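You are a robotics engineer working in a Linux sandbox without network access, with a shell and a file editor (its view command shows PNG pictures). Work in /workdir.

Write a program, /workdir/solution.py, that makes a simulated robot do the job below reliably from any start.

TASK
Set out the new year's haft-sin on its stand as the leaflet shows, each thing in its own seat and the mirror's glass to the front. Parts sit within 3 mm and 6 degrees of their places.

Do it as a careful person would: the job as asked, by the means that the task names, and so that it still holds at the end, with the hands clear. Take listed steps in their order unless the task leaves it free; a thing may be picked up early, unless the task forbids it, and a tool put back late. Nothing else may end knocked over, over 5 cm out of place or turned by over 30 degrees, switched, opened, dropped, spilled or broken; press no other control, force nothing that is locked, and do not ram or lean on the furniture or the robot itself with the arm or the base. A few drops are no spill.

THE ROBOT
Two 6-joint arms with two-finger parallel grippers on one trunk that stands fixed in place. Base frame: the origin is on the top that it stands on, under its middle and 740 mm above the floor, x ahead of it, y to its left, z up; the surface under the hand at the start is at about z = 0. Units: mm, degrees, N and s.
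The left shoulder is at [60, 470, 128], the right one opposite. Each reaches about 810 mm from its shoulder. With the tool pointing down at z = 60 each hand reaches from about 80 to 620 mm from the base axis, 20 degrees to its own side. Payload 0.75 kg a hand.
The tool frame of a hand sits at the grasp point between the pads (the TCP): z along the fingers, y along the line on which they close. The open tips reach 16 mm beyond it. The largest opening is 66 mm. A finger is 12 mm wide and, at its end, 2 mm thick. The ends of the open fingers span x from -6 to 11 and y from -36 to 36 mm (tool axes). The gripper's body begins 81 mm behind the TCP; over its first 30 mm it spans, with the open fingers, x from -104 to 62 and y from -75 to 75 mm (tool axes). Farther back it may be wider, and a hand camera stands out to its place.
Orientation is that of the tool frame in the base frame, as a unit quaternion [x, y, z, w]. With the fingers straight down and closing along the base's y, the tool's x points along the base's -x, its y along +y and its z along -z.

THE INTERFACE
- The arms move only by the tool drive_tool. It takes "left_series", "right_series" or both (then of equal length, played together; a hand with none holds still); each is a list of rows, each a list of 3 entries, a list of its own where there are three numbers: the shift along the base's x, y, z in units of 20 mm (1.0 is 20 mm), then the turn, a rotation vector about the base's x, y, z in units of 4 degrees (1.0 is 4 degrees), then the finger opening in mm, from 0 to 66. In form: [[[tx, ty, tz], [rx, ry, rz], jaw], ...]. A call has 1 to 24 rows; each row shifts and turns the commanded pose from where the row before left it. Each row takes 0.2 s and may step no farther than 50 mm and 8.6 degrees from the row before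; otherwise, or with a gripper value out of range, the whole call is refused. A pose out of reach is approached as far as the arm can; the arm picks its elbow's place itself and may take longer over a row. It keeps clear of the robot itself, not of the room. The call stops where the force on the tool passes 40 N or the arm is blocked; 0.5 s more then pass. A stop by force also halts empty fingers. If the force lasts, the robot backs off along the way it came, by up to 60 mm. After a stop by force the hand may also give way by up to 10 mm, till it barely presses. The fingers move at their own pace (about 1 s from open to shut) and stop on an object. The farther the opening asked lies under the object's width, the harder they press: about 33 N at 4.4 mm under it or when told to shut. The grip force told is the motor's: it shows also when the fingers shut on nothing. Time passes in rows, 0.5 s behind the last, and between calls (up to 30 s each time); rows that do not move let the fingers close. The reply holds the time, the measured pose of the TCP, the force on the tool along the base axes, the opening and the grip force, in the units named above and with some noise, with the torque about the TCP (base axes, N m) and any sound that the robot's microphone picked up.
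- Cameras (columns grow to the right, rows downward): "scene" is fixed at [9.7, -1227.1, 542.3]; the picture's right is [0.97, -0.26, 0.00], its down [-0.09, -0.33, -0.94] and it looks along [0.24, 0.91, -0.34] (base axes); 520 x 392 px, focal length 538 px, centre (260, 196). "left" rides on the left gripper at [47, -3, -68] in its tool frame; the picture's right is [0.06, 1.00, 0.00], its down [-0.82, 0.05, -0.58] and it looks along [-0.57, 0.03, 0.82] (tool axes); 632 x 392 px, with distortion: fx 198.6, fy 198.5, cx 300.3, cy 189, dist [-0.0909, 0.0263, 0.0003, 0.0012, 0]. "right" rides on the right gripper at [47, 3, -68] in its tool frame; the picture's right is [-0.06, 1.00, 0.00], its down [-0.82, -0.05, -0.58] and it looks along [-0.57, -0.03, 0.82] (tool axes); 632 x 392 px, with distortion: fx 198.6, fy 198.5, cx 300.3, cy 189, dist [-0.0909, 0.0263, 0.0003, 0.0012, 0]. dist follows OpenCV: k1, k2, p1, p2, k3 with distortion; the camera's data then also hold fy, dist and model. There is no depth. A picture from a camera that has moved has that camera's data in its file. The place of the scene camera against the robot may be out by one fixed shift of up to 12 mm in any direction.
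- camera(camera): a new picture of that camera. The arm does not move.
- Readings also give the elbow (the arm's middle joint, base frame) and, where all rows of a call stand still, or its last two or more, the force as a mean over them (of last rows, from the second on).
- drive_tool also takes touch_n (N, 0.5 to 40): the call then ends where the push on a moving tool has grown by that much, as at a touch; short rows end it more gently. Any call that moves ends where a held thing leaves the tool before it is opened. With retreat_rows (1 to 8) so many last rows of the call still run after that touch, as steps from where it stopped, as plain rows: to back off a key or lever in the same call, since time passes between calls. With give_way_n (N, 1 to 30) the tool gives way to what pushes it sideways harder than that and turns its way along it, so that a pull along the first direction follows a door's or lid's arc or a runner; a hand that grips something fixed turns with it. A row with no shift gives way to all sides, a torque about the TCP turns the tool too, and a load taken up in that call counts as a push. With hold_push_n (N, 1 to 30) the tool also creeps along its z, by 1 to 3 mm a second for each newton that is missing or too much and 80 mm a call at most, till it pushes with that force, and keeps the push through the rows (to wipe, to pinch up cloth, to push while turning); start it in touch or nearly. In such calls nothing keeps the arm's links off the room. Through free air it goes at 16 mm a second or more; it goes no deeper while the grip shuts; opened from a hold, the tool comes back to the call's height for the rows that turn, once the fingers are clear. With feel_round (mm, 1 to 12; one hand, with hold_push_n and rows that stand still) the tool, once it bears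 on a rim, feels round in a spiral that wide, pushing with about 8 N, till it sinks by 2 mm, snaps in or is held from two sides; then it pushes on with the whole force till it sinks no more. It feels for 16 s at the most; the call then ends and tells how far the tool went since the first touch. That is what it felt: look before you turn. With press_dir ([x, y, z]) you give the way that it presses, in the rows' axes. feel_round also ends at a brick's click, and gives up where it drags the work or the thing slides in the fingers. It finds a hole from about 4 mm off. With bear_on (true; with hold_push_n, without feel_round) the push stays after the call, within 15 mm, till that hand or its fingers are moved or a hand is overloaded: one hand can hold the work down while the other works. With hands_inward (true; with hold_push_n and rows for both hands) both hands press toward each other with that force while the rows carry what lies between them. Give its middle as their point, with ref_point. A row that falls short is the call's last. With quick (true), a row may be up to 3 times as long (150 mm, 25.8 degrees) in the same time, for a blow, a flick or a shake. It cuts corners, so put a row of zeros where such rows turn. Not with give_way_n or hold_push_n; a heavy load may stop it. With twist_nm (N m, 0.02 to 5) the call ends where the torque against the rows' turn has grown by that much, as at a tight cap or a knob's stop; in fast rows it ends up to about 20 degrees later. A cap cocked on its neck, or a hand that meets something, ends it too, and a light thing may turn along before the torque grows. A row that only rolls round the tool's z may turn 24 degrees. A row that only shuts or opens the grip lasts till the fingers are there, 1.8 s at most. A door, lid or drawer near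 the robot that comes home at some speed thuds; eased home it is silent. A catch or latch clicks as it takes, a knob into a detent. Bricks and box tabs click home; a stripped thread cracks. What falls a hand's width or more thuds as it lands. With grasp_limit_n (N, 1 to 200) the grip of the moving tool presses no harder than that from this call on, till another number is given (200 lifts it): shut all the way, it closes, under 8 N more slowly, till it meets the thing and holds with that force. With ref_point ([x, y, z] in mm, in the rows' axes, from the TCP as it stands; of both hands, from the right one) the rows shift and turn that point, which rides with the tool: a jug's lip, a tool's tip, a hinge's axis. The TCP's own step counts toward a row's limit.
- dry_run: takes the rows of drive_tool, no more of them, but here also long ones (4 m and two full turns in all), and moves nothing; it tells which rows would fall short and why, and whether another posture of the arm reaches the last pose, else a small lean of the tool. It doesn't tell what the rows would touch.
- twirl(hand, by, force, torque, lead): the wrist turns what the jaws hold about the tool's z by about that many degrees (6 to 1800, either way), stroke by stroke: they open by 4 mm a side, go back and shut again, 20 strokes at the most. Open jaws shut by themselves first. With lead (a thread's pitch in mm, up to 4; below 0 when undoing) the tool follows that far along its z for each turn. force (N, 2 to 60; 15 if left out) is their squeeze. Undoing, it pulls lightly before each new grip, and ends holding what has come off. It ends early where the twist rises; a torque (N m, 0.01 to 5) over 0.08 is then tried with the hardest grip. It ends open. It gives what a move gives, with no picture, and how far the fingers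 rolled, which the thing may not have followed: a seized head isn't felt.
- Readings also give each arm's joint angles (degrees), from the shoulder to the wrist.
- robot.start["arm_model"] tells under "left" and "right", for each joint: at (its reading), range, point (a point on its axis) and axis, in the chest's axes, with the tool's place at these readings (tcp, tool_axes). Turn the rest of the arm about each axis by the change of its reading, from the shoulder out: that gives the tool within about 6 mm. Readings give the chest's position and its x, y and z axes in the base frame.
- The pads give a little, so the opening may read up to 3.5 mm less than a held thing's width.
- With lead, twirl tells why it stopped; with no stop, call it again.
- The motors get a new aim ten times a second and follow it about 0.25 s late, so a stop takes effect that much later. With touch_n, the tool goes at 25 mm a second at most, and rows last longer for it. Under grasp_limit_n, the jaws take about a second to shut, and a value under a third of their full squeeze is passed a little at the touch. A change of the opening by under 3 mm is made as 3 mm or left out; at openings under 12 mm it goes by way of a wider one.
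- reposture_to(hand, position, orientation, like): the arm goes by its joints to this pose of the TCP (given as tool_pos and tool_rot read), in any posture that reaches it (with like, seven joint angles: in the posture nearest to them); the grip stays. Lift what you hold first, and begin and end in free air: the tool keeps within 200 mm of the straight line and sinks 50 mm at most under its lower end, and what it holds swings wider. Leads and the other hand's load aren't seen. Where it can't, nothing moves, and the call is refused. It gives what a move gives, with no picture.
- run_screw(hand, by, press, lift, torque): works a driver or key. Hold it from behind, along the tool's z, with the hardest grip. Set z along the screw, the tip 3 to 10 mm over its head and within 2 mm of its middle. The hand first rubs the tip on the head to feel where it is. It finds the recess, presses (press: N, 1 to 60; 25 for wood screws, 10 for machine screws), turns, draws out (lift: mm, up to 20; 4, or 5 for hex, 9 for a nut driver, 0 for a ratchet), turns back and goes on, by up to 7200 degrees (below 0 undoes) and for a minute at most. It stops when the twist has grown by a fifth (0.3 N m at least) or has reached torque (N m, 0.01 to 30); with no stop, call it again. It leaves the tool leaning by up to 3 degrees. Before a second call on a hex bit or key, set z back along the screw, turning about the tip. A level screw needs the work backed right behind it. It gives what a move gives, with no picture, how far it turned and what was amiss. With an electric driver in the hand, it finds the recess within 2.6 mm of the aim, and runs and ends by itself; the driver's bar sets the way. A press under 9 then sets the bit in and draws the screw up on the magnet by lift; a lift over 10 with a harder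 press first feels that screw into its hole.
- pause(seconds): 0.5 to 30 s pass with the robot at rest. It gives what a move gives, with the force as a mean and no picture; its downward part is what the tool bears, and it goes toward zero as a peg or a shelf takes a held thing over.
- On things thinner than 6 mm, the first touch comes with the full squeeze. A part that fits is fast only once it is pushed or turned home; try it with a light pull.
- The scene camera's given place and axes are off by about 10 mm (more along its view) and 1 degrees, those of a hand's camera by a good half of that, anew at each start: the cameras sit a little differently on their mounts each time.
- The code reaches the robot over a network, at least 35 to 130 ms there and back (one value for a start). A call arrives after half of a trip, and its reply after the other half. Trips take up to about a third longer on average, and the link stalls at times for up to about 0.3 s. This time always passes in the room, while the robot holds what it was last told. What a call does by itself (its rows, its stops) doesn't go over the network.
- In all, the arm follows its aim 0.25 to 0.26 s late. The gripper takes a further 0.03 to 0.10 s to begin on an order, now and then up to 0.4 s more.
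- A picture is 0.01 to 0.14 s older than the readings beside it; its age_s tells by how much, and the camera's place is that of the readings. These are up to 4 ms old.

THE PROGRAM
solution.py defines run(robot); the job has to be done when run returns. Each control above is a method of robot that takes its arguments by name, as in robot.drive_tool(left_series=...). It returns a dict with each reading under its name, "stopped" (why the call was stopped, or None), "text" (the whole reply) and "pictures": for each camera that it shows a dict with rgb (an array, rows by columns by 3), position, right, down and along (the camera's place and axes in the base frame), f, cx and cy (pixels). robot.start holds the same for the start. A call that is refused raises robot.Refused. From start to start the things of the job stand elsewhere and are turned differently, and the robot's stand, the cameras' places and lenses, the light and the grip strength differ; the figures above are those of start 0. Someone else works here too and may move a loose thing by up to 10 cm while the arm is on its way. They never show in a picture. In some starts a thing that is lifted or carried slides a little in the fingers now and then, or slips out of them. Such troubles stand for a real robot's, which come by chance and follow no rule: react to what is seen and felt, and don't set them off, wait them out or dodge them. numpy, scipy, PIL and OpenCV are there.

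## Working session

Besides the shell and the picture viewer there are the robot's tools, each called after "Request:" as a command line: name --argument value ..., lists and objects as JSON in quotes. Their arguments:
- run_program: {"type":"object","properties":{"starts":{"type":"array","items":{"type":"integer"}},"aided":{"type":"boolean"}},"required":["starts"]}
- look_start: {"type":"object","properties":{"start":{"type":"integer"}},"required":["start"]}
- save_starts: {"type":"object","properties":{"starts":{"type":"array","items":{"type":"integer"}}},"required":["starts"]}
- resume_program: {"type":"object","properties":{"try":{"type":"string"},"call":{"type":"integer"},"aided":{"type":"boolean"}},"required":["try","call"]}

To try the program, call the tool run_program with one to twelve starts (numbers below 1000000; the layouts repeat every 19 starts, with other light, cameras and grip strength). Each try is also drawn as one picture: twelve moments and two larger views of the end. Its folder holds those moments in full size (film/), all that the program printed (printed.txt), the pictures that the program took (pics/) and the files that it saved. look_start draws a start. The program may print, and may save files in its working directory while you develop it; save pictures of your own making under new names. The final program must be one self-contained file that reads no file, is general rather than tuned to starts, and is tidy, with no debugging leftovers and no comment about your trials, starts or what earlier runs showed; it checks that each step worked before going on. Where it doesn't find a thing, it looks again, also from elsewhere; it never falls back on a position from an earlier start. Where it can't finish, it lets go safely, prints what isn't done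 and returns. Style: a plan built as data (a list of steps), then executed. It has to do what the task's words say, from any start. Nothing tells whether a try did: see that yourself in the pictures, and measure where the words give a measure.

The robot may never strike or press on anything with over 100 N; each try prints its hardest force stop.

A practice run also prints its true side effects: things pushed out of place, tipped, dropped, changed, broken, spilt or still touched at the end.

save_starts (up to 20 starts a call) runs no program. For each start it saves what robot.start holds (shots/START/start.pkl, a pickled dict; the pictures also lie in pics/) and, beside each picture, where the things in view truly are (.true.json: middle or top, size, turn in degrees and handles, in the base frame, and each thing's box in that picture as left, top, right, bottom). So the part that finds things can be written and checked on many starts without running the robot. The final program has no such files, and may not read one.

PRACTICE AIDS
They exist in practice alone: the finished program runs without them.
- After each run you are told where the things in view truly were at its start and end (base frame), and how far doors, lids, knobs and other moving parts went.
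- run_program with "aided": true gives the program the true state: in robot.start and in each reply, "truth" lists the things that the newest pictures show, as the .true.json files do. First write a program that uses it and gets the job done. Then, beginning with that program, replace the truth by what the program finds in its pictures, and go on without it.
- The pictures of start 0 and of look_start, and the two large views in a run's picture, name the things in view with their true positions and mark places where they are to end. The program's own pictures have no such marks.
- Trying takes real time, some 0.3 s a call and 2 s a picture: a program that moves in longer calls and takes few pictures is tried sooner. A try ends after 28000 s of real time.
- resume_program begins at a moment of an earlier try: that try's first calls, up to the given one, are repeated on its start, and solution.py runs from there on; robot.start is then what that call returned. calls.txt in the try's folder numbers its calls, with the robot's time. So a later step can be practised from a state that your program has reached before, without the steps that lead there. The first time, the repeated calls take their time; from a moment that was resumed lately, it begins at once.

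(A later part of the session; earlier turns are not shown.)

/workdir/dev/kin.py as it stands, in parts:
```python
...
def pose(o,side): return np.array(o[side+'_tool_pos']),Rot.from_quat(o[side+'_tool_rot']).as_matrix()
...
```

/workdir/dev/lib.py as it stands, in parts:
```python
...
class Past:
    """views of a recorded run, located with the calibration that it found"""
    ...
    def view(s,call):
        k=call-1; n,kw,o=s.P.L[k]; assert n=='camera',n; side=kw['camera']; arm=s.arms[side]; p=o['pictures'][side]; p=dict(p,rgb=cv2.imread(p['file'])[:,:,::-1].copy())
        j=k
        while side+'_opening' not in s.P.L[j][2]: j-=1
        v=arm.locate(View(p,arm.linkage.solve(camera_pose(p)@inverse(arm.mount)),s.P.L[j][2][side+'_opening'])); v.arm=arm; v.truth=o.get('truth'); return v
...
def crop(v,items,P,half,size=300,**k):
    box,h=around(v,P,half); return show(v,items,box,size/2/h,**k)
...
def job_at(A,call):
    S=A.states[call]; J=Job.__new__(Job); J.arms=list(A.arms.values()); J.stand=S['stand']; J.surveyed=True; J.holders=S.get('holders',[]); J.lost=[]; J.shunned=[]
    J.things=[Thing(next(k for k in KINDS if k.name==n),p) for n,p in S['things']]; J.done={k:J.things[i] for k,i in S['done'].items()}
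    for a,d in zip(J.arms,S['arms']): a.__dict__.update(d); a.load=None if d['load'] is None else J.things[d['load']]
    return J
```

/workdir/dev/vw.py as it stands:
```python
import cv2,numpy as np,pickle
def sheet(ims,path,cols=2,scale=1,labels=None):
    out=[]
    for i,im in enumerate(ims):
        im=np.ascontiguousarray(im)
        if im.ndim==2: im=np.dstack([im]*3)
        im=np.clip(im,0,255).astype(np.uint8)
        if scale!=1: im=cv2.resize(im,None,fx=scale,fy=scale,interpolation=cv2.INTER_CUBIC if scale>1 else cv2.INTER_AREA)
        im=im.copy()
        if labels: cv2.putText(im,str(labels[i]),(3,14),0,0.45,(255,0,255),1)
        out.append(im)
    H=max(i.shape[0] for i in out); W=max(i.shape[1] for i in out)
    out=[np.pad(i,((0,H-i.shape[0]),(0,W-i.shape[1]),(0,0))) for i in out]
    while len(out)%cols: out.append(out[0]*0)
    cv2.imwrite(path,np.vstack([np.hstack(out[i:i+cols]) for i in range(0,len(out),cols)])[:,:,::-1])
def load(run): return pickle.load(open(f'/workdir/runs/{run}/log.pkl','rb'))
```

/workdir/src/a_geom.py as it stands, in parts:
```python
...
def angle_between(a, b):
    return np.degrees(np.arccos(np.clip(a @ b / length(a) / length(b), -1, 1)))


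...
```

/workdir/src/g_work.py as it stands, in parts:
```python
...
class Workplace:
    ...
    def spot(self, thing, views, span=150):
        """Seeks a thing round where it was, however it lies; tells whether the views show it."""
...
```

```bash
cd /workdir; cat src/i_job.py; cat dev/build.py dev/rec.py dev/resume.py dev/x_egg.py
```

```text
# ------------------------------------------------------------------- the job

@dataclass(eq=False)
class Step:
    """One thing to set out, on the stand or in what an earlier step has set there."""
    name: str
    kind: Kind
    place: tuple      # of its foot
    depth: float      # how far that is under the seat's rim
    snug: bool = True
    base: str = None


def in_board(name, kind, x, y):
    return Step(name, kind, (x, y, BOARD_TOP - SEAT_DEPTH), SEAT_DEPTH)


PLAN = [
    Step("left candlestick", STICK, (BACK_ROW, STICK_Y, STEP_TOP - SEAT_DEPTH), SEAT_DEPTH),
    Step("right candlestick", STICK, (BACK_ROW, -STICK_Y, STEP_TOP - SEAT_DEPTH), SEAT_DEPTH),
    Step("left candle", CANDLE, (0, 0, 51.5), 15, base="left candlestick"),
    Step("right candle", CANDLE, (0, 0, 51.5), 15, base="right candlestick"),
    Step("mirror", MIRROR, (BACK_ROW, 0, STEP_TOP - 13.5), 13.5),
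    in_board("oleaster bowl", OLEASTER_BOWL, MIDDLE_ROW, -76),
    in_board("sprout bowl", SPROUT_BOWL, MIDDLE_ROW, 0),
    in_board("pudding bowl", PUDDING_BOWL, MIDDLE_ROW, 76),
    Step("blue egg", BLUE_EGG, (0, -CUP_Y, 29), 10.5, snug=False),
    Step("red egg", RED_EGG, (0, CUP_Y, 29), 10.5, snug=False),
    in_board("purple bowl", PURPLE_BOWL, FRONT_ROW, -114),
    in_board("coin bowl", COIN_BOWL, FRONT_ROW, -38),
    in_board("yellow bowl", YELLOW_BOWL, FRONT_ROW, 38),
    in_board("sumac bowl", SUMAC_BOWL, FRONT_ROW, 114),
    Step("garlic", GARLIC, (0, 0, 11.5), 22.7, snug=False, base="purple bowl"),
    Step("apple", APPLE, (0, 0, 11.5), 22.7, snug=False, base="yellow bowl"),
]
STEPS = {step.name: step for step in PLAN}

ATTEMPTS = 9                      # to move one thing, each with a new grip
RELAY = ((70, 180), (-130, 131))  # where one arm may set a thing down for the other
RELAY_COST = 7.0


class Job(Handler):
    """Works through the plan, and gets over what goes wrong."""

    def __init__(self, robot):
        super().__init__(robot)
        self.done = {}     # the things that sit in their seats, by the names of the steps
        self.shunned = []  # (thing, arm, grip) that came to nothing

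    def seat(self, step):
        base = self.done.get(step.base)
        origin = base.pose if base else self.seat(STEPS[step.base]).pose if step.base else self.stand
        return Seat(upright(origin @ frame(step.place)), step.depth, step.snug, base)

    def thing_for(self, step):
        """The nearest thing of a step's kind that isn't set out yet."""
        if step.kind in self.missing():
            self.search_table()
        loose = [t for t in self.things if t.kind is step.kind and t not in self.done.values()]
        place = self.seat(step).pose[:3, 3]
        return min(loose, key=lambda thing: length(thing.place - place), default=None)

    def free_spots(self, thing, room, count):
        """The roomiest places between the arms, with at least some room round them."""
        places = grid(*RELAY, 22)
        spare = clearance(places[:, None] + Z * 10, room, self.clutter(thing)[1:])
        order = np.argsort(abs(places[:, 1]) / 10 - spare.clip(0, 40))
        return places[order[spare[order] > 6][:count]]

    def stops(self, thing):
        """Where a thing can be stood for a while."""
        if thing.kind.stands:
            return [Seat(frame(place)) for place in self.free_spots(thing, thing.kind.radius, 5)]
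        return [Seat(thing.home, 15, True)] if thing.home is not None and thing.home[2, 2] > 0.99 else []

    def beds(self, thing, tilt):
        """Ways to lay a thing down on its side."""
        kind = thing.kind
        return [Seat(shifted(kind.resting(turn(Z, heading) @ turn(Y, tilt)), place))
                for place in self.free_spots(thing, max(kind.radius, kind.height / 2), 1)
                for heading in range(0, 360, 45)]

    def choose(self, thing, seat, direct):
        """(arm, grip, where to) for the best way to bring a thing to, or toward, its seat; or None."""
        def costs(where, pose=thing.pose):
            grip, price = grips(Thing(thing.kind, pose))
            return np.array([self.stances_at(arm, thing, where, grip)[1] + price / 2 for arm in self.arms])

        def cheapest(start, ends):
            return min((costs(start, start.pose) + costs(end, start.pose)).min() for end in ends)

        take, stops, grip = costs(Seat(settled(thing))), self.stops(thing), grips(thing)[0]
        for failed, arm, held in self.shunned:
            take[self.arms.index(arm)] += 5 * (failed is thing) * (length(offset(grip, held)[:, 3:], axis=1) < 12)
        ways = [(take + costs(seat), seat)] if direct and not (thing.toppled and thing.kind.stands) else []
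        if all(cost.min() > RELAY_COST for cost, _ in ways) and (thing.toppled or thing.kind.stands):
            ways += [(take + costs(stop) + RELAY_COST + cheapest(stop, [seat]), stop) for stop in stops]
        if all(cost.min() > 3 * RELAY_COST for cost, _ in ways) and thing.toppled:
            ends = stops[:2] if thing.kind.stands else stops + [seat]
            ways += [(take + costs(bed) + 3 * RELAY_COST + cheapest(bed, ends), bed)
                     for bed in self.beds(thing, min(angle_between(thing.pose[:3, 2], Z), 92)) if ends]
        cost, target = min(ways, key=lambda way: way[0].min(), default=(np.array(np.inf), None))
        if np.isinf(cost.min()):
            return None
        side, number = np.unravel_index(cost.argmin(), cost.shape)
        note('choose',thing.kind.name,self.arms[side].side,cost.min(),'direct',target is seat,'lean',angle_between(grip[number][:3,2],-Z),target.pose[:3,3],target.pose[:3,2]) #D
        return self.arms[side], grip[number], target

    def move(self, thing, arm, grip, target):
        """Moves a thing with one grip; returns the arms whose cameras are then on it."""
        try:
            self.pick(arm, thing, grip)
            return self.put(arm, target)
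        except Trouble as trouble:
            if not isinstance(trouble, Moved) and not arm.slipped:
                self.shunned.append((thing, arm, grip))
            raise

    def set_back(self, arm):
        """Sets the load down where it came from, or wherever else it can."""
        thing = arm.load
        for seat in [Seat(thing.home)] * thing.kind.stands + self.stops(thing) + self.beds(thing, 90):
            with suppress(NoWay):
                self.put(arm, seat)
                return
        raise Trouble(f"there is no place to set the {thing.kind.name} down")

    def recover(self):
        """Frees both hands after a Trouble, and looks for what has been lost."""
        for arm in self.arms:
            if arm.slipped:
                self.lost.append(arm.load)
                arm.load = None
            if not arm.load and arm.jaw == 0:
                arm.set_jaw(arm.opening + 12)
            if clearance(*body_balls(arm, arm.joints[None], arm.opening), self.obstacles(arm)) < 12:
                arm.glide(shifted(arm.tool, Z * 35), pace=6, free=False)
            if arm.load:
                self.set_back(arm)
        while self.lost:
            self.find_again(self.lost.pop())

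    def perform(self, step, direct=True):
        """Brings a step's thing to its seat, or else only to a free spot."""
        note('STEP',step.name,direct) #D
        troubled = False
        for _ in range(ATTEMPTS):
            try:
                if troubled:
                    self.recover()
                troubled, thing, seat = False, self.thing_for(step), self.seat(step)
                way = thing and self.choose(thing, seat, direct)
                if not way:
                    note('TROUBLE','no way' if thing else 'not found') #D
                    print(f"{step.name}: " + ("neither hand has room for it" if thing else "it isn't to be seen"))
                    return
                watchers = self.move(thing, *way)
                if way[-1] is seat:
                    if not self.check(watchers, thing, seat):
                        raise Trouble(f"the {thing.kind.name} doesn't sit right")
                    self.done[step.name] = thing
                if step.name in self.done or not direct:
                    return
            except Trouble as trouble:
                note('TROUBLE',trouble) #D
                print(f"{step.name}: {trouble}")
                troubled = True
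        with suppress(Trouble):
            self.recover()

    def behind_stand(self, step):
        """Whether the candles and the mirror, once set out, would bar the way to a step's thing."""
        places = [carry(inverse(self.stand), t.place) for t in self.things if t.kind is step.kind]
        return step.kind.stands and step.kind is not STICK and any(x > 108 and abs(y) < 190 for x, y, _ in places)

    def review(self):
        """Looks at all that is set out once more, and strikes off what doesn't sit."""
        note('STEP','review') #D
        views = [self.look_by_stand(arm) for arm in self.visit(carry(self.stand, Z * 40), (220, 260), 2)]
        for name, thing in list(self.done.items()):
            seat, pose = self.seat(STEPS[name]), thing.pose
            if not self.sits(views, thing, seat):
                thing.pose = pose
                if not self.check([], thing, seat):
                    note('STRUCK',name) #D
                    del self.done[name]

    def work(self):
        self.survey()
        for step in filter(self.behind_stand, PLAN):
            self.perform(step, direct=False)
        for last_round in (False, True):
            for step in PLAN:
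                if any(arm.load for arm in self.arms):
                    raise Trouble("a hand can't be freed")
                if step.name not in self.done and (step.base is None or step.base in self.done):
                    self.perform(step)
            if not last_round:
                self.review()

    def finish(self):
        """Lets go of what is still held, as low as can be, and takes the hands away."""
        for arm in self.arms:
            with suppress(Trouble):
                if arm.load:
                    with suppress(Trouble):
                        arm.send([shifted(arm.command, -Z * arm.load.place[2])], touch_n=6)
                    self.let_go(arm)
        for arm in self.arms * 2:
            with suppress(Trouble):
                self.park(arm)


def run(robot):
    job = Job(robot)
    try:
        job.work()
    except Trouble as trouble:
        print(f"Giving up: {trouble}")
    job.finish()
    left = [step.name for step in PLAN if step.name not in job.done]
    print("Not done: " + ", ".join(left) if left else "The haft-sin is set out.")
import glob,sys,re
src=''.join(open(f).read() for f in sorted(glob.glob('/workdir/src/[a-z]_*.py')))
if sys.argv[1]=='final':
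    src=''.join(l for l in src.splitlines(True) if not l.rstrip().endswith('#D'))
else:
    src+='\n\n'+open('/workdir/dev/rec.py').read()+open('/workdir/dev/resume.py').read()
    if sys.argv[1]!='dev': src+='\n\n'+open(sys.argv[1]).read()
    src+='\n\nrun=recorded(run)\n'
open('/workdir/solution.py','w').write(src); compile(src,'solution.py','exec'); print(len(src.splitlines()),'lines')
import pickle,traceback,time
np.set_printoptions(precision=2,suppress=True,linewidth=200)
class Rec:
    now=0; calls=0; truth=None
    def __init__(s,r):
        s._r=r; s.start=r.start; s.Refused=r.Refused; s.f=open('log.pkl','wb'); pickle.dump(r.start,s.f); Rec.truth=r.start.get('truth')
    def __getattr__(s,name):
        def call(**kw):
            o=getattr(s._r,name)(**kw); Rec.now=o.get('t',Rec.now); Rec.calls+=1; Rec.last=o
            if 'truth' in o: Rec.truth=o['truth']
            e=dict(o); e['pictures']={k:{a:b for a,b in p.items() if a!='rgb'} for k,p in o.get('pictures',{}).items()}
            pickle.dump((name,kw,e),s.f); s.f.flush(); return o
        return call
def note(*a):
    with open('dbg.txt','a') as f: print('%d/%.0f'%(Rec.calls,Rec.now),*[('%.2f'%x if isinstance(x,(float,np.floating)) else x) for x in a],file=f)
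def recorded(run):
    def wrapped(robot):
        try: run(Rec(robot))
        except Exception: note(traceback.format_exc()); raise
        note('end cpu',time.process_time())
    return wrapped
def truth(kind,pose):
    T=Rec.truth
    if isinstance(T,dict): T=T.get('things')
    if not T: return ''
    key={'red egg':'red wooden','blue egg':'blue wooden','candle':'red candle'}.get(kind.name,kind.name)
    c=[t for t in T if key in t['name'] and 'holder' not in t['name']]
    if not c: return 'T-'
    t=min(c,key=lambda t:length(np.array(t['centre'][:2])-pose[:2,3]))
    return 'T %g,%g,%g t%g'%(*t['centre'][:2],t['foot_top_z'][0],t['tilt'])
def dump(arm):
    J=Rec.job
    with open('state.pkl','ab') as f: pickle.dump((Rec.calls,dict(stand=J.stand,holders=J.holders,homes=[t.home for t in J.things],things=[(t.kind.name,t.pose) for t in J.things],done={k:J.things.index(t) for k,t in getattr(J,'done',{}).items() if t in J.things},arms=[dict(joints=a.joints,opening=a.opening,flaws=a.flaws,correction=a.correction,adrift=a.adrift,sag=a.sag,grip=a.grip,first_grip=a.first_grip,load=J.things.index(a.load) if a.load else None) for a in J.arms])),f)
def resumed(robot,run,call):
    """the job as it stood at a picture of an earlier try"""
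    f=open(f'/workdir/runs/{run}/state.pkl','rb')
    while True:
        k,S=pickle.load(f)
        if k==call: break
    f=open(f'/workdir/runs/{run}/log.pkl','rb'); start=pickle.load(f); L=[pickle.load(f) for _ in range(call)]
    J=Job.__new__(Job); J.arms=[]; Rec.job=J
    J.stand=S['stand']; J.surveyed=True; J.holders=S['holders']; J.lost=[]; J.shunned=[]
    J.things=[Thing(next(k for k in KINDS if k.name==n),p) for n,p in S['things']]; J.done={k:J.things[i] for k,i in S['done'].items()}
    for t,h in zip(J.things,S['homes']): t.home=h
    for side,d in zip(('left','right'),S['arms']):
        a=Arm.__new__(Arm); a.robot,a.side=robot,side; m=start['arm_model'][side]
        a.linkage=Linkage(np.add(start['chest position'],m['point'][1]),np.sign(m['axis'][0][2])); a.sag=np.zeros(6); a.jaw=OPEN; a.load=None; first=True
        for n,kw,o in L:
            if n=='pause' and first: a.read(o); q0=a.joints
            if n=='camera' and kw['camera']==side and first: a.mount=inverse(a.linkage.forward(q0))@camera_pose(o['pictures'][side]); first=False
            if n=='reposture_to' and kw['hand']==side: a.command=frame(kw['position'],Rotation.from_quat(kw['orientation']).as_matrix())
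            if n=='drive_tool' and side+'_series' in kw:
                for t,r,a.jaw in kw[side+'_series']: a.command=nudged(a.command,np.r_[np.array(t)*20,np.array(r)*4])
                if o['stopped']: a.read(o); a.command=a.linkage.forward(a.joints)
        a.__dict__.update(d); a.load=None if d['load'] is None else J.things[d['load']]; J.arms.append(a)
    return J
def run(robot):
    f=open('/workdir/runs/020_start8/log.pkl','rb'); start=pickle.load(f); L=[pickle.load(f) for _ in range(391)]
    for k in range(383,391):
        n,kw,o=L[k]; r=getattr(robot,n)(**kw); robot.camera(camera='scene'); T=Rec.truth; T=T['things'] if isinstance(T,dict) else T
        note(k+1,n,list(kw),r.get('left_tool_pos'),r.get('right_tool_pos'),[(t['centre'],t['tilt']) for t in T if 'blue wooden' in t['name']],[l for l in r['text'].split('\n') if 'sound' in l or 'heard' in l],[l for l in o['text'].split('\n') if 'sound' in l or 'heard' in l])
```

```bash
cd /workdir; cat dev/lib.py dev/fake.py dev/steps.py dev/ed.py
```

```text
import glob,pickle,warnings,numpy as np
for f in sorted(glob.glob('/workdir/src/[a-z]_*.py')): exec(compile(open(f).read(),f,'exec'),globals())
from vw import sheet,load
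from replay import Player,End
def note(*a):
    if LOUD[0]: print(*[("%.2f"%x if isinstance(x,(float,np.floating)) else x) for x in a])
LOUD=[True]
np.set_printoptions(precision=2,suppress=True,linewidth=200)
def mkview(l):
    v=View(l['pic'],None,l['o'][l['side']+'_opening']); p,R,tp,tR=l['cam']; v.pose=frame(p,R); v.tool=frame(tp,tR); return v
def show(view,items=(),box=None,sc=2,gam=1,free=None):
    im=(255*np.clip(view.tones@inverse(TONES)*.8,0,1)**gam).astype(np.uint8)
    x0,y0,x1,y1=(0,0,*view.size) if box is None else [int(a) for a in box]
    im=cv2.warpAffine(im,np.array([[sc,0,-x0*sc],[0,sc,-y0*sc]],float),(int((x1-x0)*sc),int((y1-y0)*sc)),flags=cv2.INTER_CUBIC)
    for k,(shape,pose) in enumerate(items):
        P,n,pc=view.outline(shape,pose,view.inside if free is None else free)
        for u in view.project(carry(pose,P)) if len(P) else []:
            a=np.rint((u-[x0,y0])*sc).astype(int)
            if 0<=a[0]<im.shape[1] and 0<=a[1]<im.shape[0]: im[a[1]:a[1]+(2 if sc>1.5 else 1),a[0]:a[0]+(2 if sc>1.5 else 1)]=(0,255,0) if pc[0].colour not in('green','teal') else (255,0,255)
    return im
def around(view,P,half_mm):
    c=view.project(np.array(P,float)); h=half_mm*198/max(20,carry(inverse(view.pose),np.array(P,float))[2]); return [c[0]-h,c[1]-h,c[0]+h,c[1]+h],h
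def shapefit(make,par,obs,spread,iters=(4,3,3,2,2,2),fixed=(),psig=3.):
    """obs: dicts with looks, pose; make(par,ob)->shape.  Refines par and the poses together."""
    par=dict(par); keys=[k for k in par if k not in fixed]; p0=dict(par)
    for ob in obs: ob.setdefault('anchor',ob['pose'].copy())
    def dist(view,shape,pose,idx,pts):
        flat=[p for s in shape for p in [s]+s.decals]; H={id(p):px for p,px,_ in view.hulls(shape,pose)}; out=np.zeros(len(pts))
        for i in np.unique(idx):
            px=H.get(id(flat[i]))
            if px is None: continue
            s=np.roll(px,-1,0)-px; L=length(s,axis=1); g=L>1e-6; n=s[g,::-1]*[1,-1]/L[g,None]
            out[idx==i]=(pts[idx==i]@n.T-(px[g]*n).sum(1)).max(1)
        return out
    for reach in iters:
        Hs=np.eye(len(keys))/psig**2; bs=np.array([(p0[k]-par[k]) for k in keys])/psig**2; errs=[]
        for ob in obs:
            sh=make(par,ob); flat=[p for s in sh for p in [s]+s.decals]; M=[]
            for view,free in ob['looks']:
                P,n,pc=view.outline(sh,ob['pose'],free)
                if not len(P): continue
                px=view.project(carry(ob['pose'],P)); d,st=view.edges(px,n,np.array([p.dark for p in pc]),reach)
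                M.append((view,np.array([flat.index(p) for p in pc]),px+n*d[:,None],np.minimum(st/.12,1)))
            ob['sol']=None
            if not M: continue
            f=lambda s,T:np.concatenate([dist(v,s,T,i,p) for v,i,p,w in M])
            e=f(sh,ob['pose']); W=np.concatenate([m[3] for m in M])/(1+(e/(.3*reach))**2)**2; errs.append(e); ob['share']=(abs(e)<.9).mean()
            J=np.stack([(f(sh,nudged(ob['pose'],d*.05))-e)/.05 for d in np.eye(6)],1)
            Jg=np.stack([(f(make({**par,k:par[k]+.05},ob),ob['pose'])-e)/.05 for k in keys],1)
            Pr=np.diag(1/np.square(ob.get('spread',spread))); Ai=inverse(J.T@(J*W[:,None])+Pr); B=J.T@(Jg*W[:,None]); b=-J.T@(W*e)+Pr@offset(ob['anchor'],ob['pose'])
            Hs+=Jg.T@(Jg*W[:,None])-B.T@Ai@B; bs+=-Jg.T@(W*e)-B.T@Ai@b; ob['sol']=(Ai,B,b)
        dg=np.linalg.solve(Hs,bs)
        for k,x in zip(keys,dg): par[k]+=x
        for ob in obs:
            if ob['sol']: Ai,B,b=ob['sol']; ob['pose']=nudged(ob['pose'],Ai@(b-B@dg))
    e=np.concatenate(errs); sd=np.sqrt(np.diag(inverse(Hs)))
    print('share %.2f med %.2f'%((abs(e)<.9).mean(),np.median(abs(e))),' '.join('%s=%.2f(%.1f)'%(k,par[k],s) for k,s in zip(keys,sd)))
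    return par
def readlog(run):
    f=open(f'/workdir/runs/{run}/log.pkl','rb'); start=pickle.load(f); L=[]
    while True:
        try: L.append(pickle.load(f))
        except (EOFError,pickle.UnpicklingError): return start,L
def q6(o,side): return np.array(o[side+'_joint angles'])[[0,1,3,4,5,6]]
def tool_read(o,side): return frame(o[side+'_tool_pos'],Rotation.from_quat(o[side+'_tool_rot']).as_matrix())
import re,copy
class Past:
    """views of a recorded run, located with the calibration that it found"""
    def __init__(s,run):
        s.P=P=Player(run); s.arms={k:Arm(P,k) for k in ('left','right')}; s.txt=t=open(P.dir+'/dbg.txt').read()
        m=list(re.finditer(r'calibrated \[([^\]]*)\][^\n]*\n *\[\[([^\]]*)\]\s*\[([^\]]*)\]',t))[-1]; n=lambda x:np.array(x.split(),float)
        s.stand=level_pose(*n(m[1])); s.arms['left'].flaws=n(m[2]); s.arms['right'].flaws=n(m[3]); s.states={}
        try:
            f=open(P.dir+'/state.pkl','rb')
            while True: k,v=pickle.load(f); s.states[k]=v
        except (EOFError,FileNotFoundError,pickle.UnpicklingError): pass
    def calls(s,pat): return [int(l.split('/')[0]) for l in s.txt.splitlines() if re.search(pat,l)]
    def view(s,call):
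        k=call-1; n,kw,o=s.P.L[k]; assert n=='camera',n; side=kw['camera']; arm=s.arms[side]; p=o['pictures'][side]; p=dict(p,rgb=cv2.imread(p['file'])[:,:,::-1].copy())
        j=k
        while side+'_opening' not in s.P.L[j][2]: j-=1
        v=arm.locate(View(p,arm.linkage.solve(camera_pose(p)@inverse(arm.mount)),s.P.L[j][2][side+'_opening'])); v.arm=arm; v.truth=o.get('truth'); return v
    def close(s,call):
        v=s.view(call); v.pose,v.tool=v.arm.eye(),np.eye(4); return v
def nums(l,k): return np.array(re.findall(r'\[([^\]]*)\]',l)[k].split(),float)
def crop(v,items,P,half,size=300,**k):
    box,h=around(v,P,half); return show(v,items,box,size/2/h,**k)
def dump(a): pass
def truth(*a): return ''
class Rec: last={'left_finger_force':0,'right_finger_force':0}
def job_at(A,call):
    S=A.states[call]; J=Job.__new__(Job); J.arms=list(A.arms.values()); J.stand=S['stand']; J.surveyed=True; J.holders=S.get('holders',[]); J.lost=[]; J.shunned=[]
    J.things=[Thing(next(k for k in KINDS if k.name==n),p) for n,p in S['things']]; J.done={k:J.things[i] for k,i in S['done'].items()}
    for a,d in zip(J.arms,S['arms']): a.__dict__.update(d); a.load=None if d['load'] is None else J.things[d['load']]
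    return J
"""kinematic dry run of the planner over the layouts"""
import sys,time,json,glob; sys.path.insert(0,'/workdir/dev')
import lib
from lib import *
KEY={'red egg':'red wooden','blue egg':'blue wooden','candle':'red candle'}
def layout(n):
    T={}
    for f in glob.glob(f'/workdir/shots/{n}/pics/*.true.json'):
        for t in json.load(open(f))['things']: T[(t['name'],*t['centre'][:2])]=t
    T=list(T.values())
    try: T=json.load(open('/workdir/dev/layouts.json'))[str(n)]
    except Exception: pass
    things=[Thing(k,frame((*t['centre'][:2],max(t['foot_top_z'][0],0)))) for t in T for k in KINDS if KEY.get(k.name,k.name) in t['name'] and 'holder' not in t['name']]
    y0=[t.place[1]+285 for t in things if t.kind is MIRROR][0]
    return things,level_pose(336,y0,0)
class Fake:
    def __init__(s,n):
        s.start=pickle.load(open(f'/workdir/shots/{n}/start.pkl','rb')); s.rows=0
    def pause(s,**k): return s.start
    def camera(s,camera): return s.start
def send(self,commands,jaw=None,still=2,**o):
    self.jaw=self.jaw if jaw is None else min(jaw,OPEN); self.opening=self.jaw if self.jaw else (self.load.kind.width if self.load else W[0])
    self.robot.rows+=len(commands)+still+3
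def steer(self,path,still=2,free=True):
    path=np.atleast_2d(path); self.joints=path[-1]; send(self,path)
W=[0]
Arm.send=send; Arm.steer=steer; Arm.look=lambda s: type('V',(),dict(tool=s.tool,joints=s.joints))()
Arm.reposture=lambda s,p:setattr(s,'adrift',False)
def watch(s,v,t,*a,**k): W[0]=t.kind.width; return True
def watch_load(s,arm,v,*a): arm.load.pose=arm.tool@arm.grip; return True
Job.watch=watch; Job.watch_neighbours=lambda *a:None; Job.watch_load=watch_load; Job.look_by_stand=lambda s,a:a.look(); Job.check=lambda *a:True; Job.sits=lambda *a:True; Job.unhidden=lambda *a:None
Job.press_home=lambda s,arm,w,seat,bottom:(arm.lower(arm.grip[:3,3],bottom),True)[1]
Job.search_table=lambda s:None; Job.survey=lambda s:None
lib.measure=lambda looks,kind,guess,*a,**k:Fit(guess,None,100,1.)
lib.truth=lambda *a:''
log=[]
lib.note=lambda *a:log.append(a)
lib.print=lambda *a:None
for n in map(int,sys.argv[2:]):
    t0=time.time(); R=Fake(n); J=Job(R); J.things,J.stand=layout(n); J.surveyed=True; out=[]; log.clear()
    J.holders=[slab(t.pose,*HOLDERS[t.kind]) for t in J.things if t.kind in HOLDERS]
    for arm in J.arms: arm.joints=arm.joints_for(J.aside(arm))
    nm=len(J.missing())
    try: J.work()
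    except Trouble as e: print('GIVE UP',e)
    J.finish(); cur=''
    for l in log:
        if l[0]=='STEP': out.append('  '+l[1][:7]+':'); cur=l[1]
        if l[0]=='choose': out.append('%s%.0f/%.0f>'%(l[2][0],l[3],l[7]))
        if l[0]=='TROUBLE': out.append(' !!%s '%l[1])
        if l[0]=='  route' and l[2]<-.5: out.append(' sp%.0f'%l[2])
        if sys.argv[1] in cur: print(*[("%.2f"%x if isinstance(x,(float,np.floating)) else x) for x in l])
    print(n,'y0',J.stand[1,3],'miss',nm,'undone',16-len(J.done),'%.0fs cpu, %d s sim |'%(time.time()-t0,R.rows*.2),''.join(out),flush=True)
"""steps.py RUN...: one line a step: seconds, picks, aims, line-ups, lowerings, verdicts"""
import sys,re,glob
for pat in sys.argv[1:]:
  for d in sorted(glob.glob('/workdir/runs/'+pat+'*')):
    t=open(d+'/dbg.txt').read(); parts=re.split(r'(?m)^(?=\d+/\d+ STEP)',t); print('==',d[14:],*re.findall(r'sightings (.*)',t)[:1],len(re.findall(' found ',parts[0])),'found',*re.findall(r'end cpu.*',t))
    for p in parts[1:]:
        ts=re.findall(r'(?m)^\d+/(\d+)',p); n=lambda w:len(re.findall(' '+w+' ',p))
        ch=re.findall(r'choose .*?(left|right) (\S+) direct.*?lean (\d+)',p)
        ck=re.findall(r'check (\S+) (\d+) (\S+) \[([^\]]*)\] \[([^\]]*)\] ?(.*)',p)
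        f=lambda s:','.join('%.1f'%float(x) for x in s.split())
        print(p.split('\n')[0].split('STEP ')[1][:9].ljust(9),p.split('/')[0],'%ds'%(int(ts[-1])-int(ts[0])),'+'.join(c[0][0]+c[2] for c in ch),'a%d l%d d%d c%d k%d'%(n('aim'),n('line'),n('down'),n('caught'),n('check')),*['%s %s [%s] %s'%(c[0],c[2],f(c[4]),c[5]) for c in ck[-1:]],*re.findall(r'((?:TROUBLE|STRUCK|neighbour) .{,60})',p))
    if 'Traceback' in t: print(t[t.index('Traceback'):][-900:])
def sub(f,a,b):
    f='/workdir/'+f; s=open(f).read(); assert s.count(a)==1,(f,a[:80],s.count(a)); open(f,'w').write(s.replace(a,b))
```

```bash
cd /workdir; mkdir -p v; grep -nE "^(39[0-9]|4[0-9][0-9]|5[0-9][0-9])/" runs/020_start8/dbg.txt | grep -E "TROUBLE|STEP|watch|found|cand" | cut -c1-190 | head -70; python - <<'E'
import sys; sys.path.insert(0,'dev')
from lib import *
A=Past('020_start8'); print([k for k in A.states if 380<k<600])
E
```

```text
548:391/704   watch blue egg 0.12 16 0.00 [-7.95  7.01  0.16 -0.   -0.   -0.  ] [150.05   9.01   0.16] T 163,46,-9 t91
549:391/704 TROUBLE the blue egg isn't where it was
552:396/719     cand blue egg [163.14  62.68   3.57] 0.82 0.65 0.40 44
553:396/719     cand blue egg [ 15.48 -35.49   2.9 ] 0.56 0.49 0.32 34
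554:396/719     cand blue egg [15.3   8.26  3.89] 0.50 0.41 0.36 49
555:396/719   found blue egg [163.14  62.68   3.57] 0.33
560:401/735   watch blue egg 0.25 40 0.40 [10.08  2.03 -0.01 -0.05 -0.02  0.  ] [173.23  64.69   3.56] T 165,46,-10 t92
561:401/735 TROUBLE the blue egg isn't where it was
564:406/750     cand blue egg [162.09  69.81   2.85] 0.87 0.84 0.43 38
565:406/750     cand blue egg [163.82  48.75   1.37] 0.55 0.66 0.42 32
566:406/750     cand blue egg [ 15.41 -44.67   2.84] 0.44 0.49 0.27 22
567:406/750   found blue egg [162.09  69.81   2.85] 0.38
572:411/765   watch blue egg 0.26 44 0.46 [ 7.05 -7.95 -0.29  0.02  0.09  0.  ] [169.11  61.87   2.56] T 165,46,-10 t92
573:411/765 TROUBLE the blue egg isn't where it was
576:416/780     cand blue egg [162.25  68.95   2.6 ] 0.84 0.85 0.49 38
577:416/780     cand blue egg [ 12.74 -48.43   2.89] 0.50 0.43 0.32 23
578:416/780     cand blue egg [164.39  48.05   1.69] 0.47 0.66 0.44 32
579:416/780   found blue egg [162.25  68.95   2.6 ] 0.42
584:421/795   watch blue egg 0.20 33 0.40 [ 6.89 -4.12  0.1  -0.04  0.01 -0.  ] [169.14  64.82   2.71] T 165,46,-10 t92
585:421/795 TROUBLE the blue egg isn't where it was
588:426/810     cand blue egg [161.99  69.13   2.6 ] 0.86 0.85 0.42 34
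589:426/810     cand blue egg [164.14  50.06   2.16] 0.64 0.75 0.52 37
590:426/810     cand blue egg [ 12.59 -47.73   3.2 ] 0.47 0.44 0.40 32
591:426/810   found blue egg [164.14  50.06   2.16] 0.39
596:431/825   watch blue egg 0.30 46 0.76 [ 1.77 -8.09  2.15 -0.04  0.1  -0.  ] [165.88  41.96   4.31] T 165,46,-10 t92
597:431/825 TROUBLE the blue egg isn't where it was
600:436/839     cand blue egg [162.89  67.17   2.  ] 0.87 0.76 0.38 35
601:436/839     cand blue egg [164.38  48.13   1.73] 0.57 0.69 0.44 34
602:436/839     cand blue egg [ 15.84 -44.44   3.77] 0.47 0.50 0.39 32
603:436/839   found blue egg [162.89  67.17   2.  ] 0.33
608:441/855   watch blue egg 0.21 34 0.36 [ 5.3  -1.72  0.17  0.02 -0.02  0.  ] [168.2   65.45   2.17] T 165,46,-10 t92
609:441/855 TROUBLE the blue egg isn't where it was
612:446/870     cand blue egg [162.34  68.36   1.97] 0.88 0.81 0.50 40
613:446/870     cand blue egg [163.67  49.16   1.7 ] 0.55 0.66 0.42 30
614:446/870     cand blue egg [ 13.16 -44.65   3.81] 0.49 0.39 0.34 29
615:446/870   found blue egg [162.34  68.36   1.97] 0.44
616:446/870 STEP red egg True
620:448/875   watch red egg 0.93 113 0.94 [-0.48 -0.28 -1.13 -0.15 -0.17  0.  ] [335.04 227.74   6.22] T 337,223,6 t0
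623:450/877   watch red egg 0.95 138 0.94 [-0.05 -0.15  0.19 -0.03 -0.   -0.  ] [334.98 227.58   6.41] T 337,223,6 t0
649:469/905 STEP purple bowl True
654:472/915   watch purple bowl 0.95 308 0.79 [ 0.18  0.83 -0.22  4.73  0.49  0.01] [ 331.15 -382.      2.09] T 324,-388,-2 t6
657:474/917   watch purple bowl 0.97 363 0.78 [-0.21  0.24  0.16 -0.02 -0.03  0.  ] [ 330.95 -381.77    2.24] T 324,-388,-2 t6
681:496/950 STEP coin bowl True
686:500/962   watch coin bowl 0.98 264 0.74 [-0.48 -0.86  0.13 -0.22  0.06 -0.  ] [154.36 333.44   1.8 ] T 158,331,0 t0
689:502/964   watch coin bowl 0.99 308 0.80 [-0.15  0.1   0.08 -0.02 -0.01  0.  ] [154.21 333.53   1.87] T 158,331,0 t0
692:505/971 TROUBLE left arm: stopped in row 10 (left hand): the held thing left the tool; the commanded pose is now the measured one
695:512/983     cand coin bowl [149.85 309.81   2.2 ] 0.17 0.16 0.39 108
698:516/998     cand coin bowl [152.13 308.18  -0.81] 0.35 0.33 0.40 178
719:555/1064     cand coin bowl [155.33 310.52   1.85] 0.54 0.39 0.40 162
720:555/1064   found coin bowl [155.33 310.52   1.85] 0.21
725:558/1073   watch coin bowl 0.36 95 0.30 [-2.24 -0.45 -3.41 -0.09  0.06  0.  ] [153.06 310.02  -1.56] T 155,313,-18 t55
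726:558/1073 TROUBLE the coin bowl isn't where it was
729:562/1081     cand coin bowl [149.42 309.47   2.88] 0.23 0.21 0.42 122
732:566/1097     cand coin bowl [151.76 306.55   1.62] 0.32 0.31 0.41 175
734:568/1099     cand coin bowl [151.87 306.92   1.49] 0.36 0.36 0.38 166
735:568/1099     cand coin bowl [154.87 321.12  -0.89] 0.16 0.22 0.32 135
[383, 391, 396, 401, 406, 411, 416, 421, 426, 431, 436, 441, 446, 448, 450, 454, 457, 461, 463, 465, 469, 472, 474, 478, 481, 489, 492, 496, 500, 502, 510, 512, 516, 520, 522, 524, 526, 528, 530, 532, 534, 536, 539, 541, 543, 545, 547, 549, 551, 553, 555, 558, 560, 562, 566, 568, 572, 574, 576, 578, 580, 582, 584, 586, 588, 591, 593, 595, 597, 599]
```

```bash
cd /workdir; cat > dev/t_hunt.py <<'E'
import sys,time; sys.path.insert(0,'/workdir/dev')
from lib import *
A=Past('020_start8'); ims=[]
for name,calls,base in (('blue egg',[391,396,401,406,416,426],383),('coin bowl',[512,516,558,562,566,568],502)):
    for c in calls:
        J=job_at(A,base); th=next(t for t in J.things if t.kind.name==name)
        S=A.states[c]
        for a,d in zip(J.arms,S['arms']): a.__dict__.update(d); a.load=None
        v=A.view(c); t0=time.time(); ok=J.spot(th,[v],150); print(c,name,ok,'%.1fs'%(time.time()-t0),th.middle,angle_between(th.pose[:3,2],Z))
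        ims.append(crop(v,[(th.kind.shape,th.pose)],th.middle,55))
sheet(ims,'v/a.png',6)
E
python dev/t_hunt.py
```

```text
  hunt blue egg 145 0.62 71 0.82 0.90 34 ['44:146', '48:11', '54:0', '41:144', '43:18', '42:143', '47:173', '40:178'] [161.75  55.09  18.11] [ 0.16  0.98 -0.1 ] 
391 blue egg True 3.4s [161.75  55.09  18.11] 95.93381630719693
  hunt blue egg 145 0.92 115 0.82 0.90 29 ['86:0', '87:0', '38:178', '25:170', '31:17', '58:5', '37:25', '44:17'] [166.3   48.79  20.46] [ 0.07  1.   -0.04] 
396 blue egg True 3.5s [166.3   48.79  20.46] 92.10945843343453
  hunt blue egg 145 0.77 154 0.84 0.92 34 ['108:2', '110:0', '49:22', '51:21', '44:16', '53:26', '44:16', '55:138'] [165.15  49.09  18.52] [ 0.09  1.   -0.02] 
401 blue egg True 5.7s [165.15  49.09  18.52] 91.02279056201726
  hunt blue egg 145 0.90 82 0.83 0.86 24 ['59:2', '60:0', '36:177', '28:140', '44:10', '29:139', '28:143', '28:173'] [165.79  50.43  22.73] [ 0.06  1.   -0.04] 
406 blue egg True 4.0s [165.79  50.43  22.73] 92.43564576547212
  hunt blue egg 145 0.94 79 0.84 0.86 24 ['58:0', '54:3', '35:178', '28:140', '30:17', '35:13', '36:175', '50:7'] [165.72  48.32  19.84] [ 0.1   0.99 -0.04] 
416 blue egg True 3.7s [165.72  48.32  19.84] 92.46339474043643
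  hunt blue egg 145 0.93 83 0.82 0.87 23 ['60:2', '25:141', '38:176', '62:0', '28:143', '38:175', '40:10', '26:140'] [166.02  48.09  19.83] [ 0.05  1.   -0.06] 
426 blue egg True 2.3s [166.02  48.09  19.83] 93.19014490603257
  hunt coin bowl 110 0.70 78 0.72 0.74 34 ['50:0', '47:32', '45:24', '45:99', '42:6', '36:5', '48:20', '36:84'] [160.8  314.66  19.8 ] [-0.12 -0.81  0.58] 
512 coin bowl True 3.2s [160.8  314.66  19.8 ] 54.70716303923902
  hunt coin bowl 110 0.97 194 0.80 0.83 58 ['153:0', '152:3', '152:2', '151:11', '151:9', '150:7', '146:6', '150:6'] [152.69 316.74  21.83] [-0.07 -0.82  0.57] 
516 coin bowl True 2.4s [152.69 316.74  21.83] 55.3787110229088
  hunt coin bowl 110 0.57 121 0.92 0.94 48 ['82:0', '58:7', '56:7', '62:8', '45:98', '57:13', '52:14', '53:100'] [153.9  315.14  22.02] [-0.13 -0.81  0.57] 
558 coin bowl True 5.0s [153.9  315.14  22.02] 55.05151858519165
  hunt coin bowl 110 0.63 73 0.69 0.74 38 ['49:4', '38:8', '40:36', '45:100', '39:99', '39:41', '51:0', '50:23'] [152.66 315.89  22.79] [-0.04 -0.82  0.58] 
562 coin bowl True 3.6s [152.66 315.89  22.79] 54.848684373819545
  hunt coin bowl 110 0.97 169 0.77 0.79 57 ['129:18', '132:0', '131:5', '131:3', '131:18', '128:7', '131:20', '128:22'] [149.99 315.88  21.92] [ 0.13 -0.78  0.61] 
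566 coin bowl True 3.7s [149.99 315.88  21.92] 52.212384272078545
  hunt coin bowl 110 0.82 138 0.74 0.78 46 ['108:6', '109:0', '109:4', '109:35', '108:36', '106:36', '109:4', '105:34'] [145.16 316.17  22.31] [ 0.44 -0.73  0.52] 
568 coin bowl True 4.0s [145.16 316.17  22.31] 58.848602548480976
```

View /workdir/v/a.png

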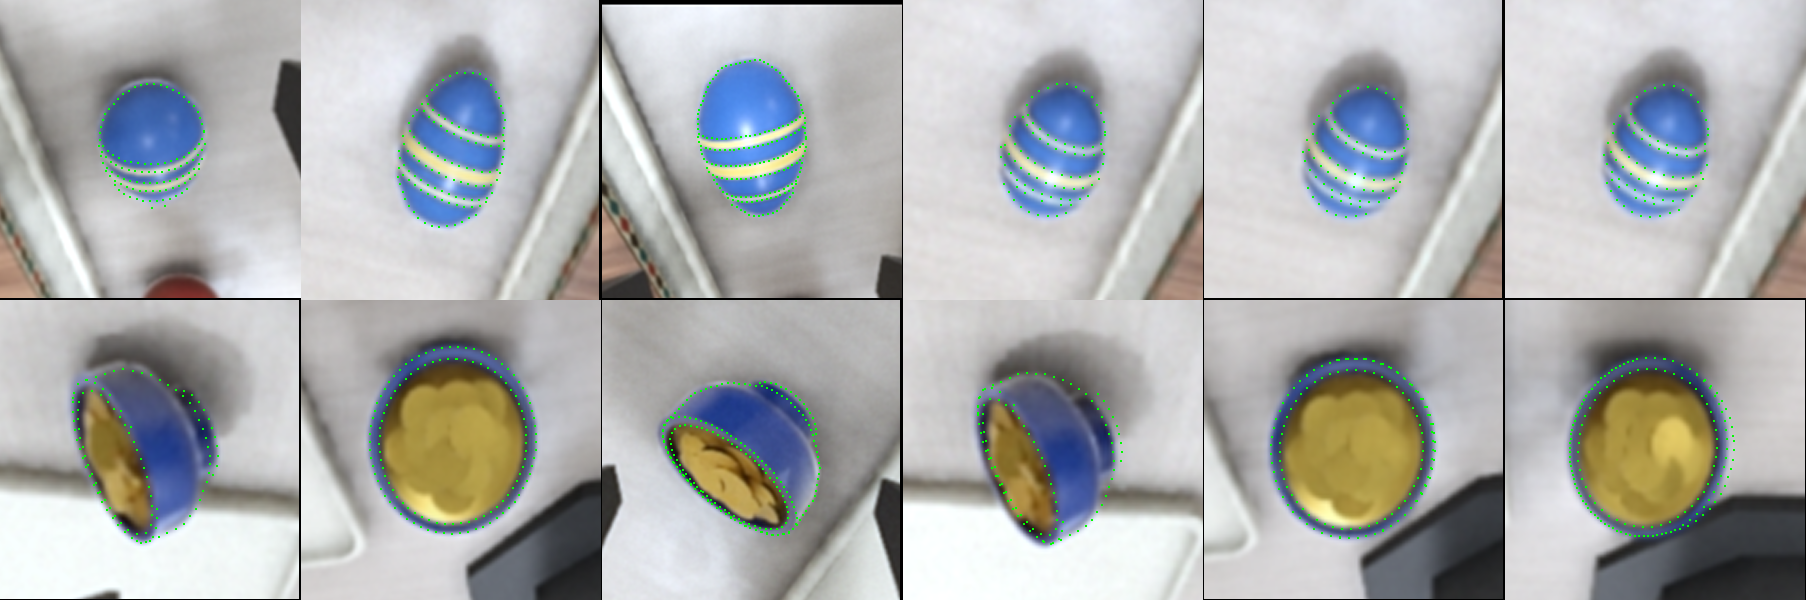

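```bash
cd /workdir; for s in 4 8 9; do awk '/STEP garlic/{p=1} /STEP apple/{if(p)exit} p' runs/020_start$s/dbg.txt | grep -E "watch|load|check|down|TROUBLE" | head -14| cut -c1-210; echo; done
```

```text
83/172   watch garlic 0.51 37 0.86 [ 1.71  0.21  1.58 -0.    0.17  0.  ] [508.82  46.51   7.63] T 500,52,6 t0
85/173   watch garlic 0.51 40 0.86 [-0.15  0.25  1.48  0.   -0.   -0.  ] [508.66  46.75   9.11] T 500,52,6 t0
89/180   load 0.48 40 27/36 [ 2.58  0.21 -1.19 -2.17 -9.37  0.04] [4.94 0.21 8.03] T 501,53,41 t0
92/205   load 0.55 45 25/33 [-0.1  -0.14 -0.18 -0.47  7.12 -0.22] [4.85 0.06 7.84] T 150,4,18 t10
95/210   load 0.51 41 28/28 [-0.64 -0.03  0.71 -0.03 -0.17  0.03] [4.2  0.04 8.55] T 151,2,8 t3
97/212   load 0.57 48 34/32 [ 0.53 -0.05 -0.57  0.07  0.14 -0.04] [ 4.74 -0.01  7.98] T 151,3,-1 t3
97/212   down 0.47 seen [ 0.07 -0.41  0.91] tilt 0.23
103/224   watch candlestick 0.89 185 0.56 [-0.73  0.5   2.11  0.04  0.13  0.  ] [502.2  106.66   8.17] T 494,111,6 t0
105/226   watch candlestick 0.90 206 0.53 [ 0.1   0.16  0.29 -0.02 -0.01 -0.  ] [502.31 106.81   8.46] T 494,111,6 t0
109/232   load 0.89 192 163/164 [-0.03  0.17 -0.49 -0.04 -0.35  0.  ] [3.27 0.17 9.68] T 494,111,42 t0
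111/237   load 0.90 195 159/160 [ 0.11 -0.01 -0.14 -0.04 -0.    0.03] [3.38 0.16 9.54] T 412,182,61 t1
117/245   load 0.91 197 158/157 [ 0.02 -0.02  0.04 -0.01  0.01 -0.01] [3.4  0.14 9.58] T 413,181,48 t1
121/249   load 0.89 193 157/158 [-0.01 -0.01  0.03 -0.01  0.02  0.  ] [3.38 0.13 9.6 ] T 413,182,49 t1
125/255   load 0.87 103 84/86 [ 0.09  0.02 -0.15  0.07  0.36 -0.01] [3.47 0.15 9.45] T 413,181,33 t1

897/1727   watch garlic 0.50 33 0.76 [0.54 4.63 0.65 0.03 0.01 0.  ] [ 431.68 -208.79    3.02] T 426,-216,6 t0
899/1728   watch garlic 0.49 37 0.76 [-0.17  0.16  0.86  0.    0.   -0.  ] [ 431.5  -208.63    3.88] T 426,-216,6 t0
903/1735   load 0.28 21 8/12 [ 1.82 -0.37 -4.81 -2.74 -0.66 -0.02] [ 5.05 -0.37  5.17] T 426,-217,43 t0
906/1742   load 0.54 44 24/25 [ 0.34 -0.1  -0.63 -0.16 -0.16 -0.  ] [ 5.39 -0.47  4.54] T 264,-105,69 t3
910/1747   load 0.54 44 29/30 [ 0.04  0.07  0.06  0.1   0.19 -0.01] [ 5.44 -0.4   4.61] T 262,-101,44 t3
912/1749   load 0.88 7 6/6 [-0.37 -0.2   0.4   0.01 -0.03  0.01] [ 5.07 -0.6   5.01] T 262,-101,35 t3
912/1749   down -0.04 seen [ 0.52  0.61 -0.72] tilt 0.09
916/1754   check 0.00 0 0/0 [ 0.  0. -0.  0.  0.  0.] [ 0.  0. -0.  0.  0.  0.] T 262,-101,27 t0
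918/1757   check 0.00 0 0/0 [ 0.  0. -0.  0.  0.  0.] [ 0.  0. -0.  0.  0.  0.] T 262,-101,27 t0
920/1761   check 0.71 5 4/4 [ 0.32  0.34  0.01 -0.05  0.04 -0.  ] [-0.65 -3.67 -2.61  2.17 -0.29 -0.  ] T 262,-101,27 t0
920/1761 TROUBLE the garlic doesn't sit right
920/1761 TROUBLE neither hand has room for the garlic
920/1761 TROUBLE neither hand has room for the garlic
920/1761 TROUBLE neither hand has room for the garlic

627/1124   watch garlic 0.57 34 0.75 [0.42 4.   0.4  0.06 0.04 0.  ] [ 356.1  -258.74    3.66] T 355,-257,6 t0
629/1126   watch garlic 0.54 37 0.79 [ 0.19 -0.01  0.65 -0.   -0.   -0.  ] [ 356.29 -258.75    4.31] T 355,-257,6 t0
633/1133   load 0.39 26 16/19 [-1.03  0.31 -1.31 -0.03  0.01 -0.01] [2.62 0.31 9.07] T 353,-256,43 t0
636/1140   load 0.38 26 20/27 [ 2.82  0.2  -4.04  4.13  0.86 -0.03] [5.44 0.51 5.04] T 262,-157,74 t1
642/1148   load 0.61 43 27/24 [ 0.34  0.26 -0.46  0.05  0.05 -0.  ] [5.78 0.77 4.58] T 262,-153,43 t4
645/1151   load 0.57 40 27/28 [-0.   -0.04  0.03  0.   -0.02 -0.  ] [5.78 0.73 4.6 ] T 264,-153,43 t4
647/1153   load 0.83 5 3/5 [-0.42  0.02  0.37 -0.01 -0.03  0.  ] [5.36 0.75 4.97] T 263,-154,35 t4
647/1153   down 0.85 seen [-0.1   0.35  0.35] tilt 0.29
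651/1158   check 0.00 0 0/0 [0. 0. 0. 0. 0. 0.] [0. 0. 0. 0. 0. 0.] T 262,-154,27 t0
653/1160   check 0.00 0 0/0 [0. 0. 0. 0. 0. 0.] [0. 0. 0. 0. 0. 0.] T 262,-154,27 t0
655/1164   check 0.57 4 3/3 [ 0.24 -0.02  0.11  0.    0.03 -0.  ] [ 0.29  0.97  1.16 -0.56  0.12 -0.  ] T 262,-154,27 t0
655/1164 TROUBLE the garlic doesn't sit right
655/1164 TROUBLE neither hand has room for the garlic
655/1164 TROUBLE neither hand has room for the garlic
```

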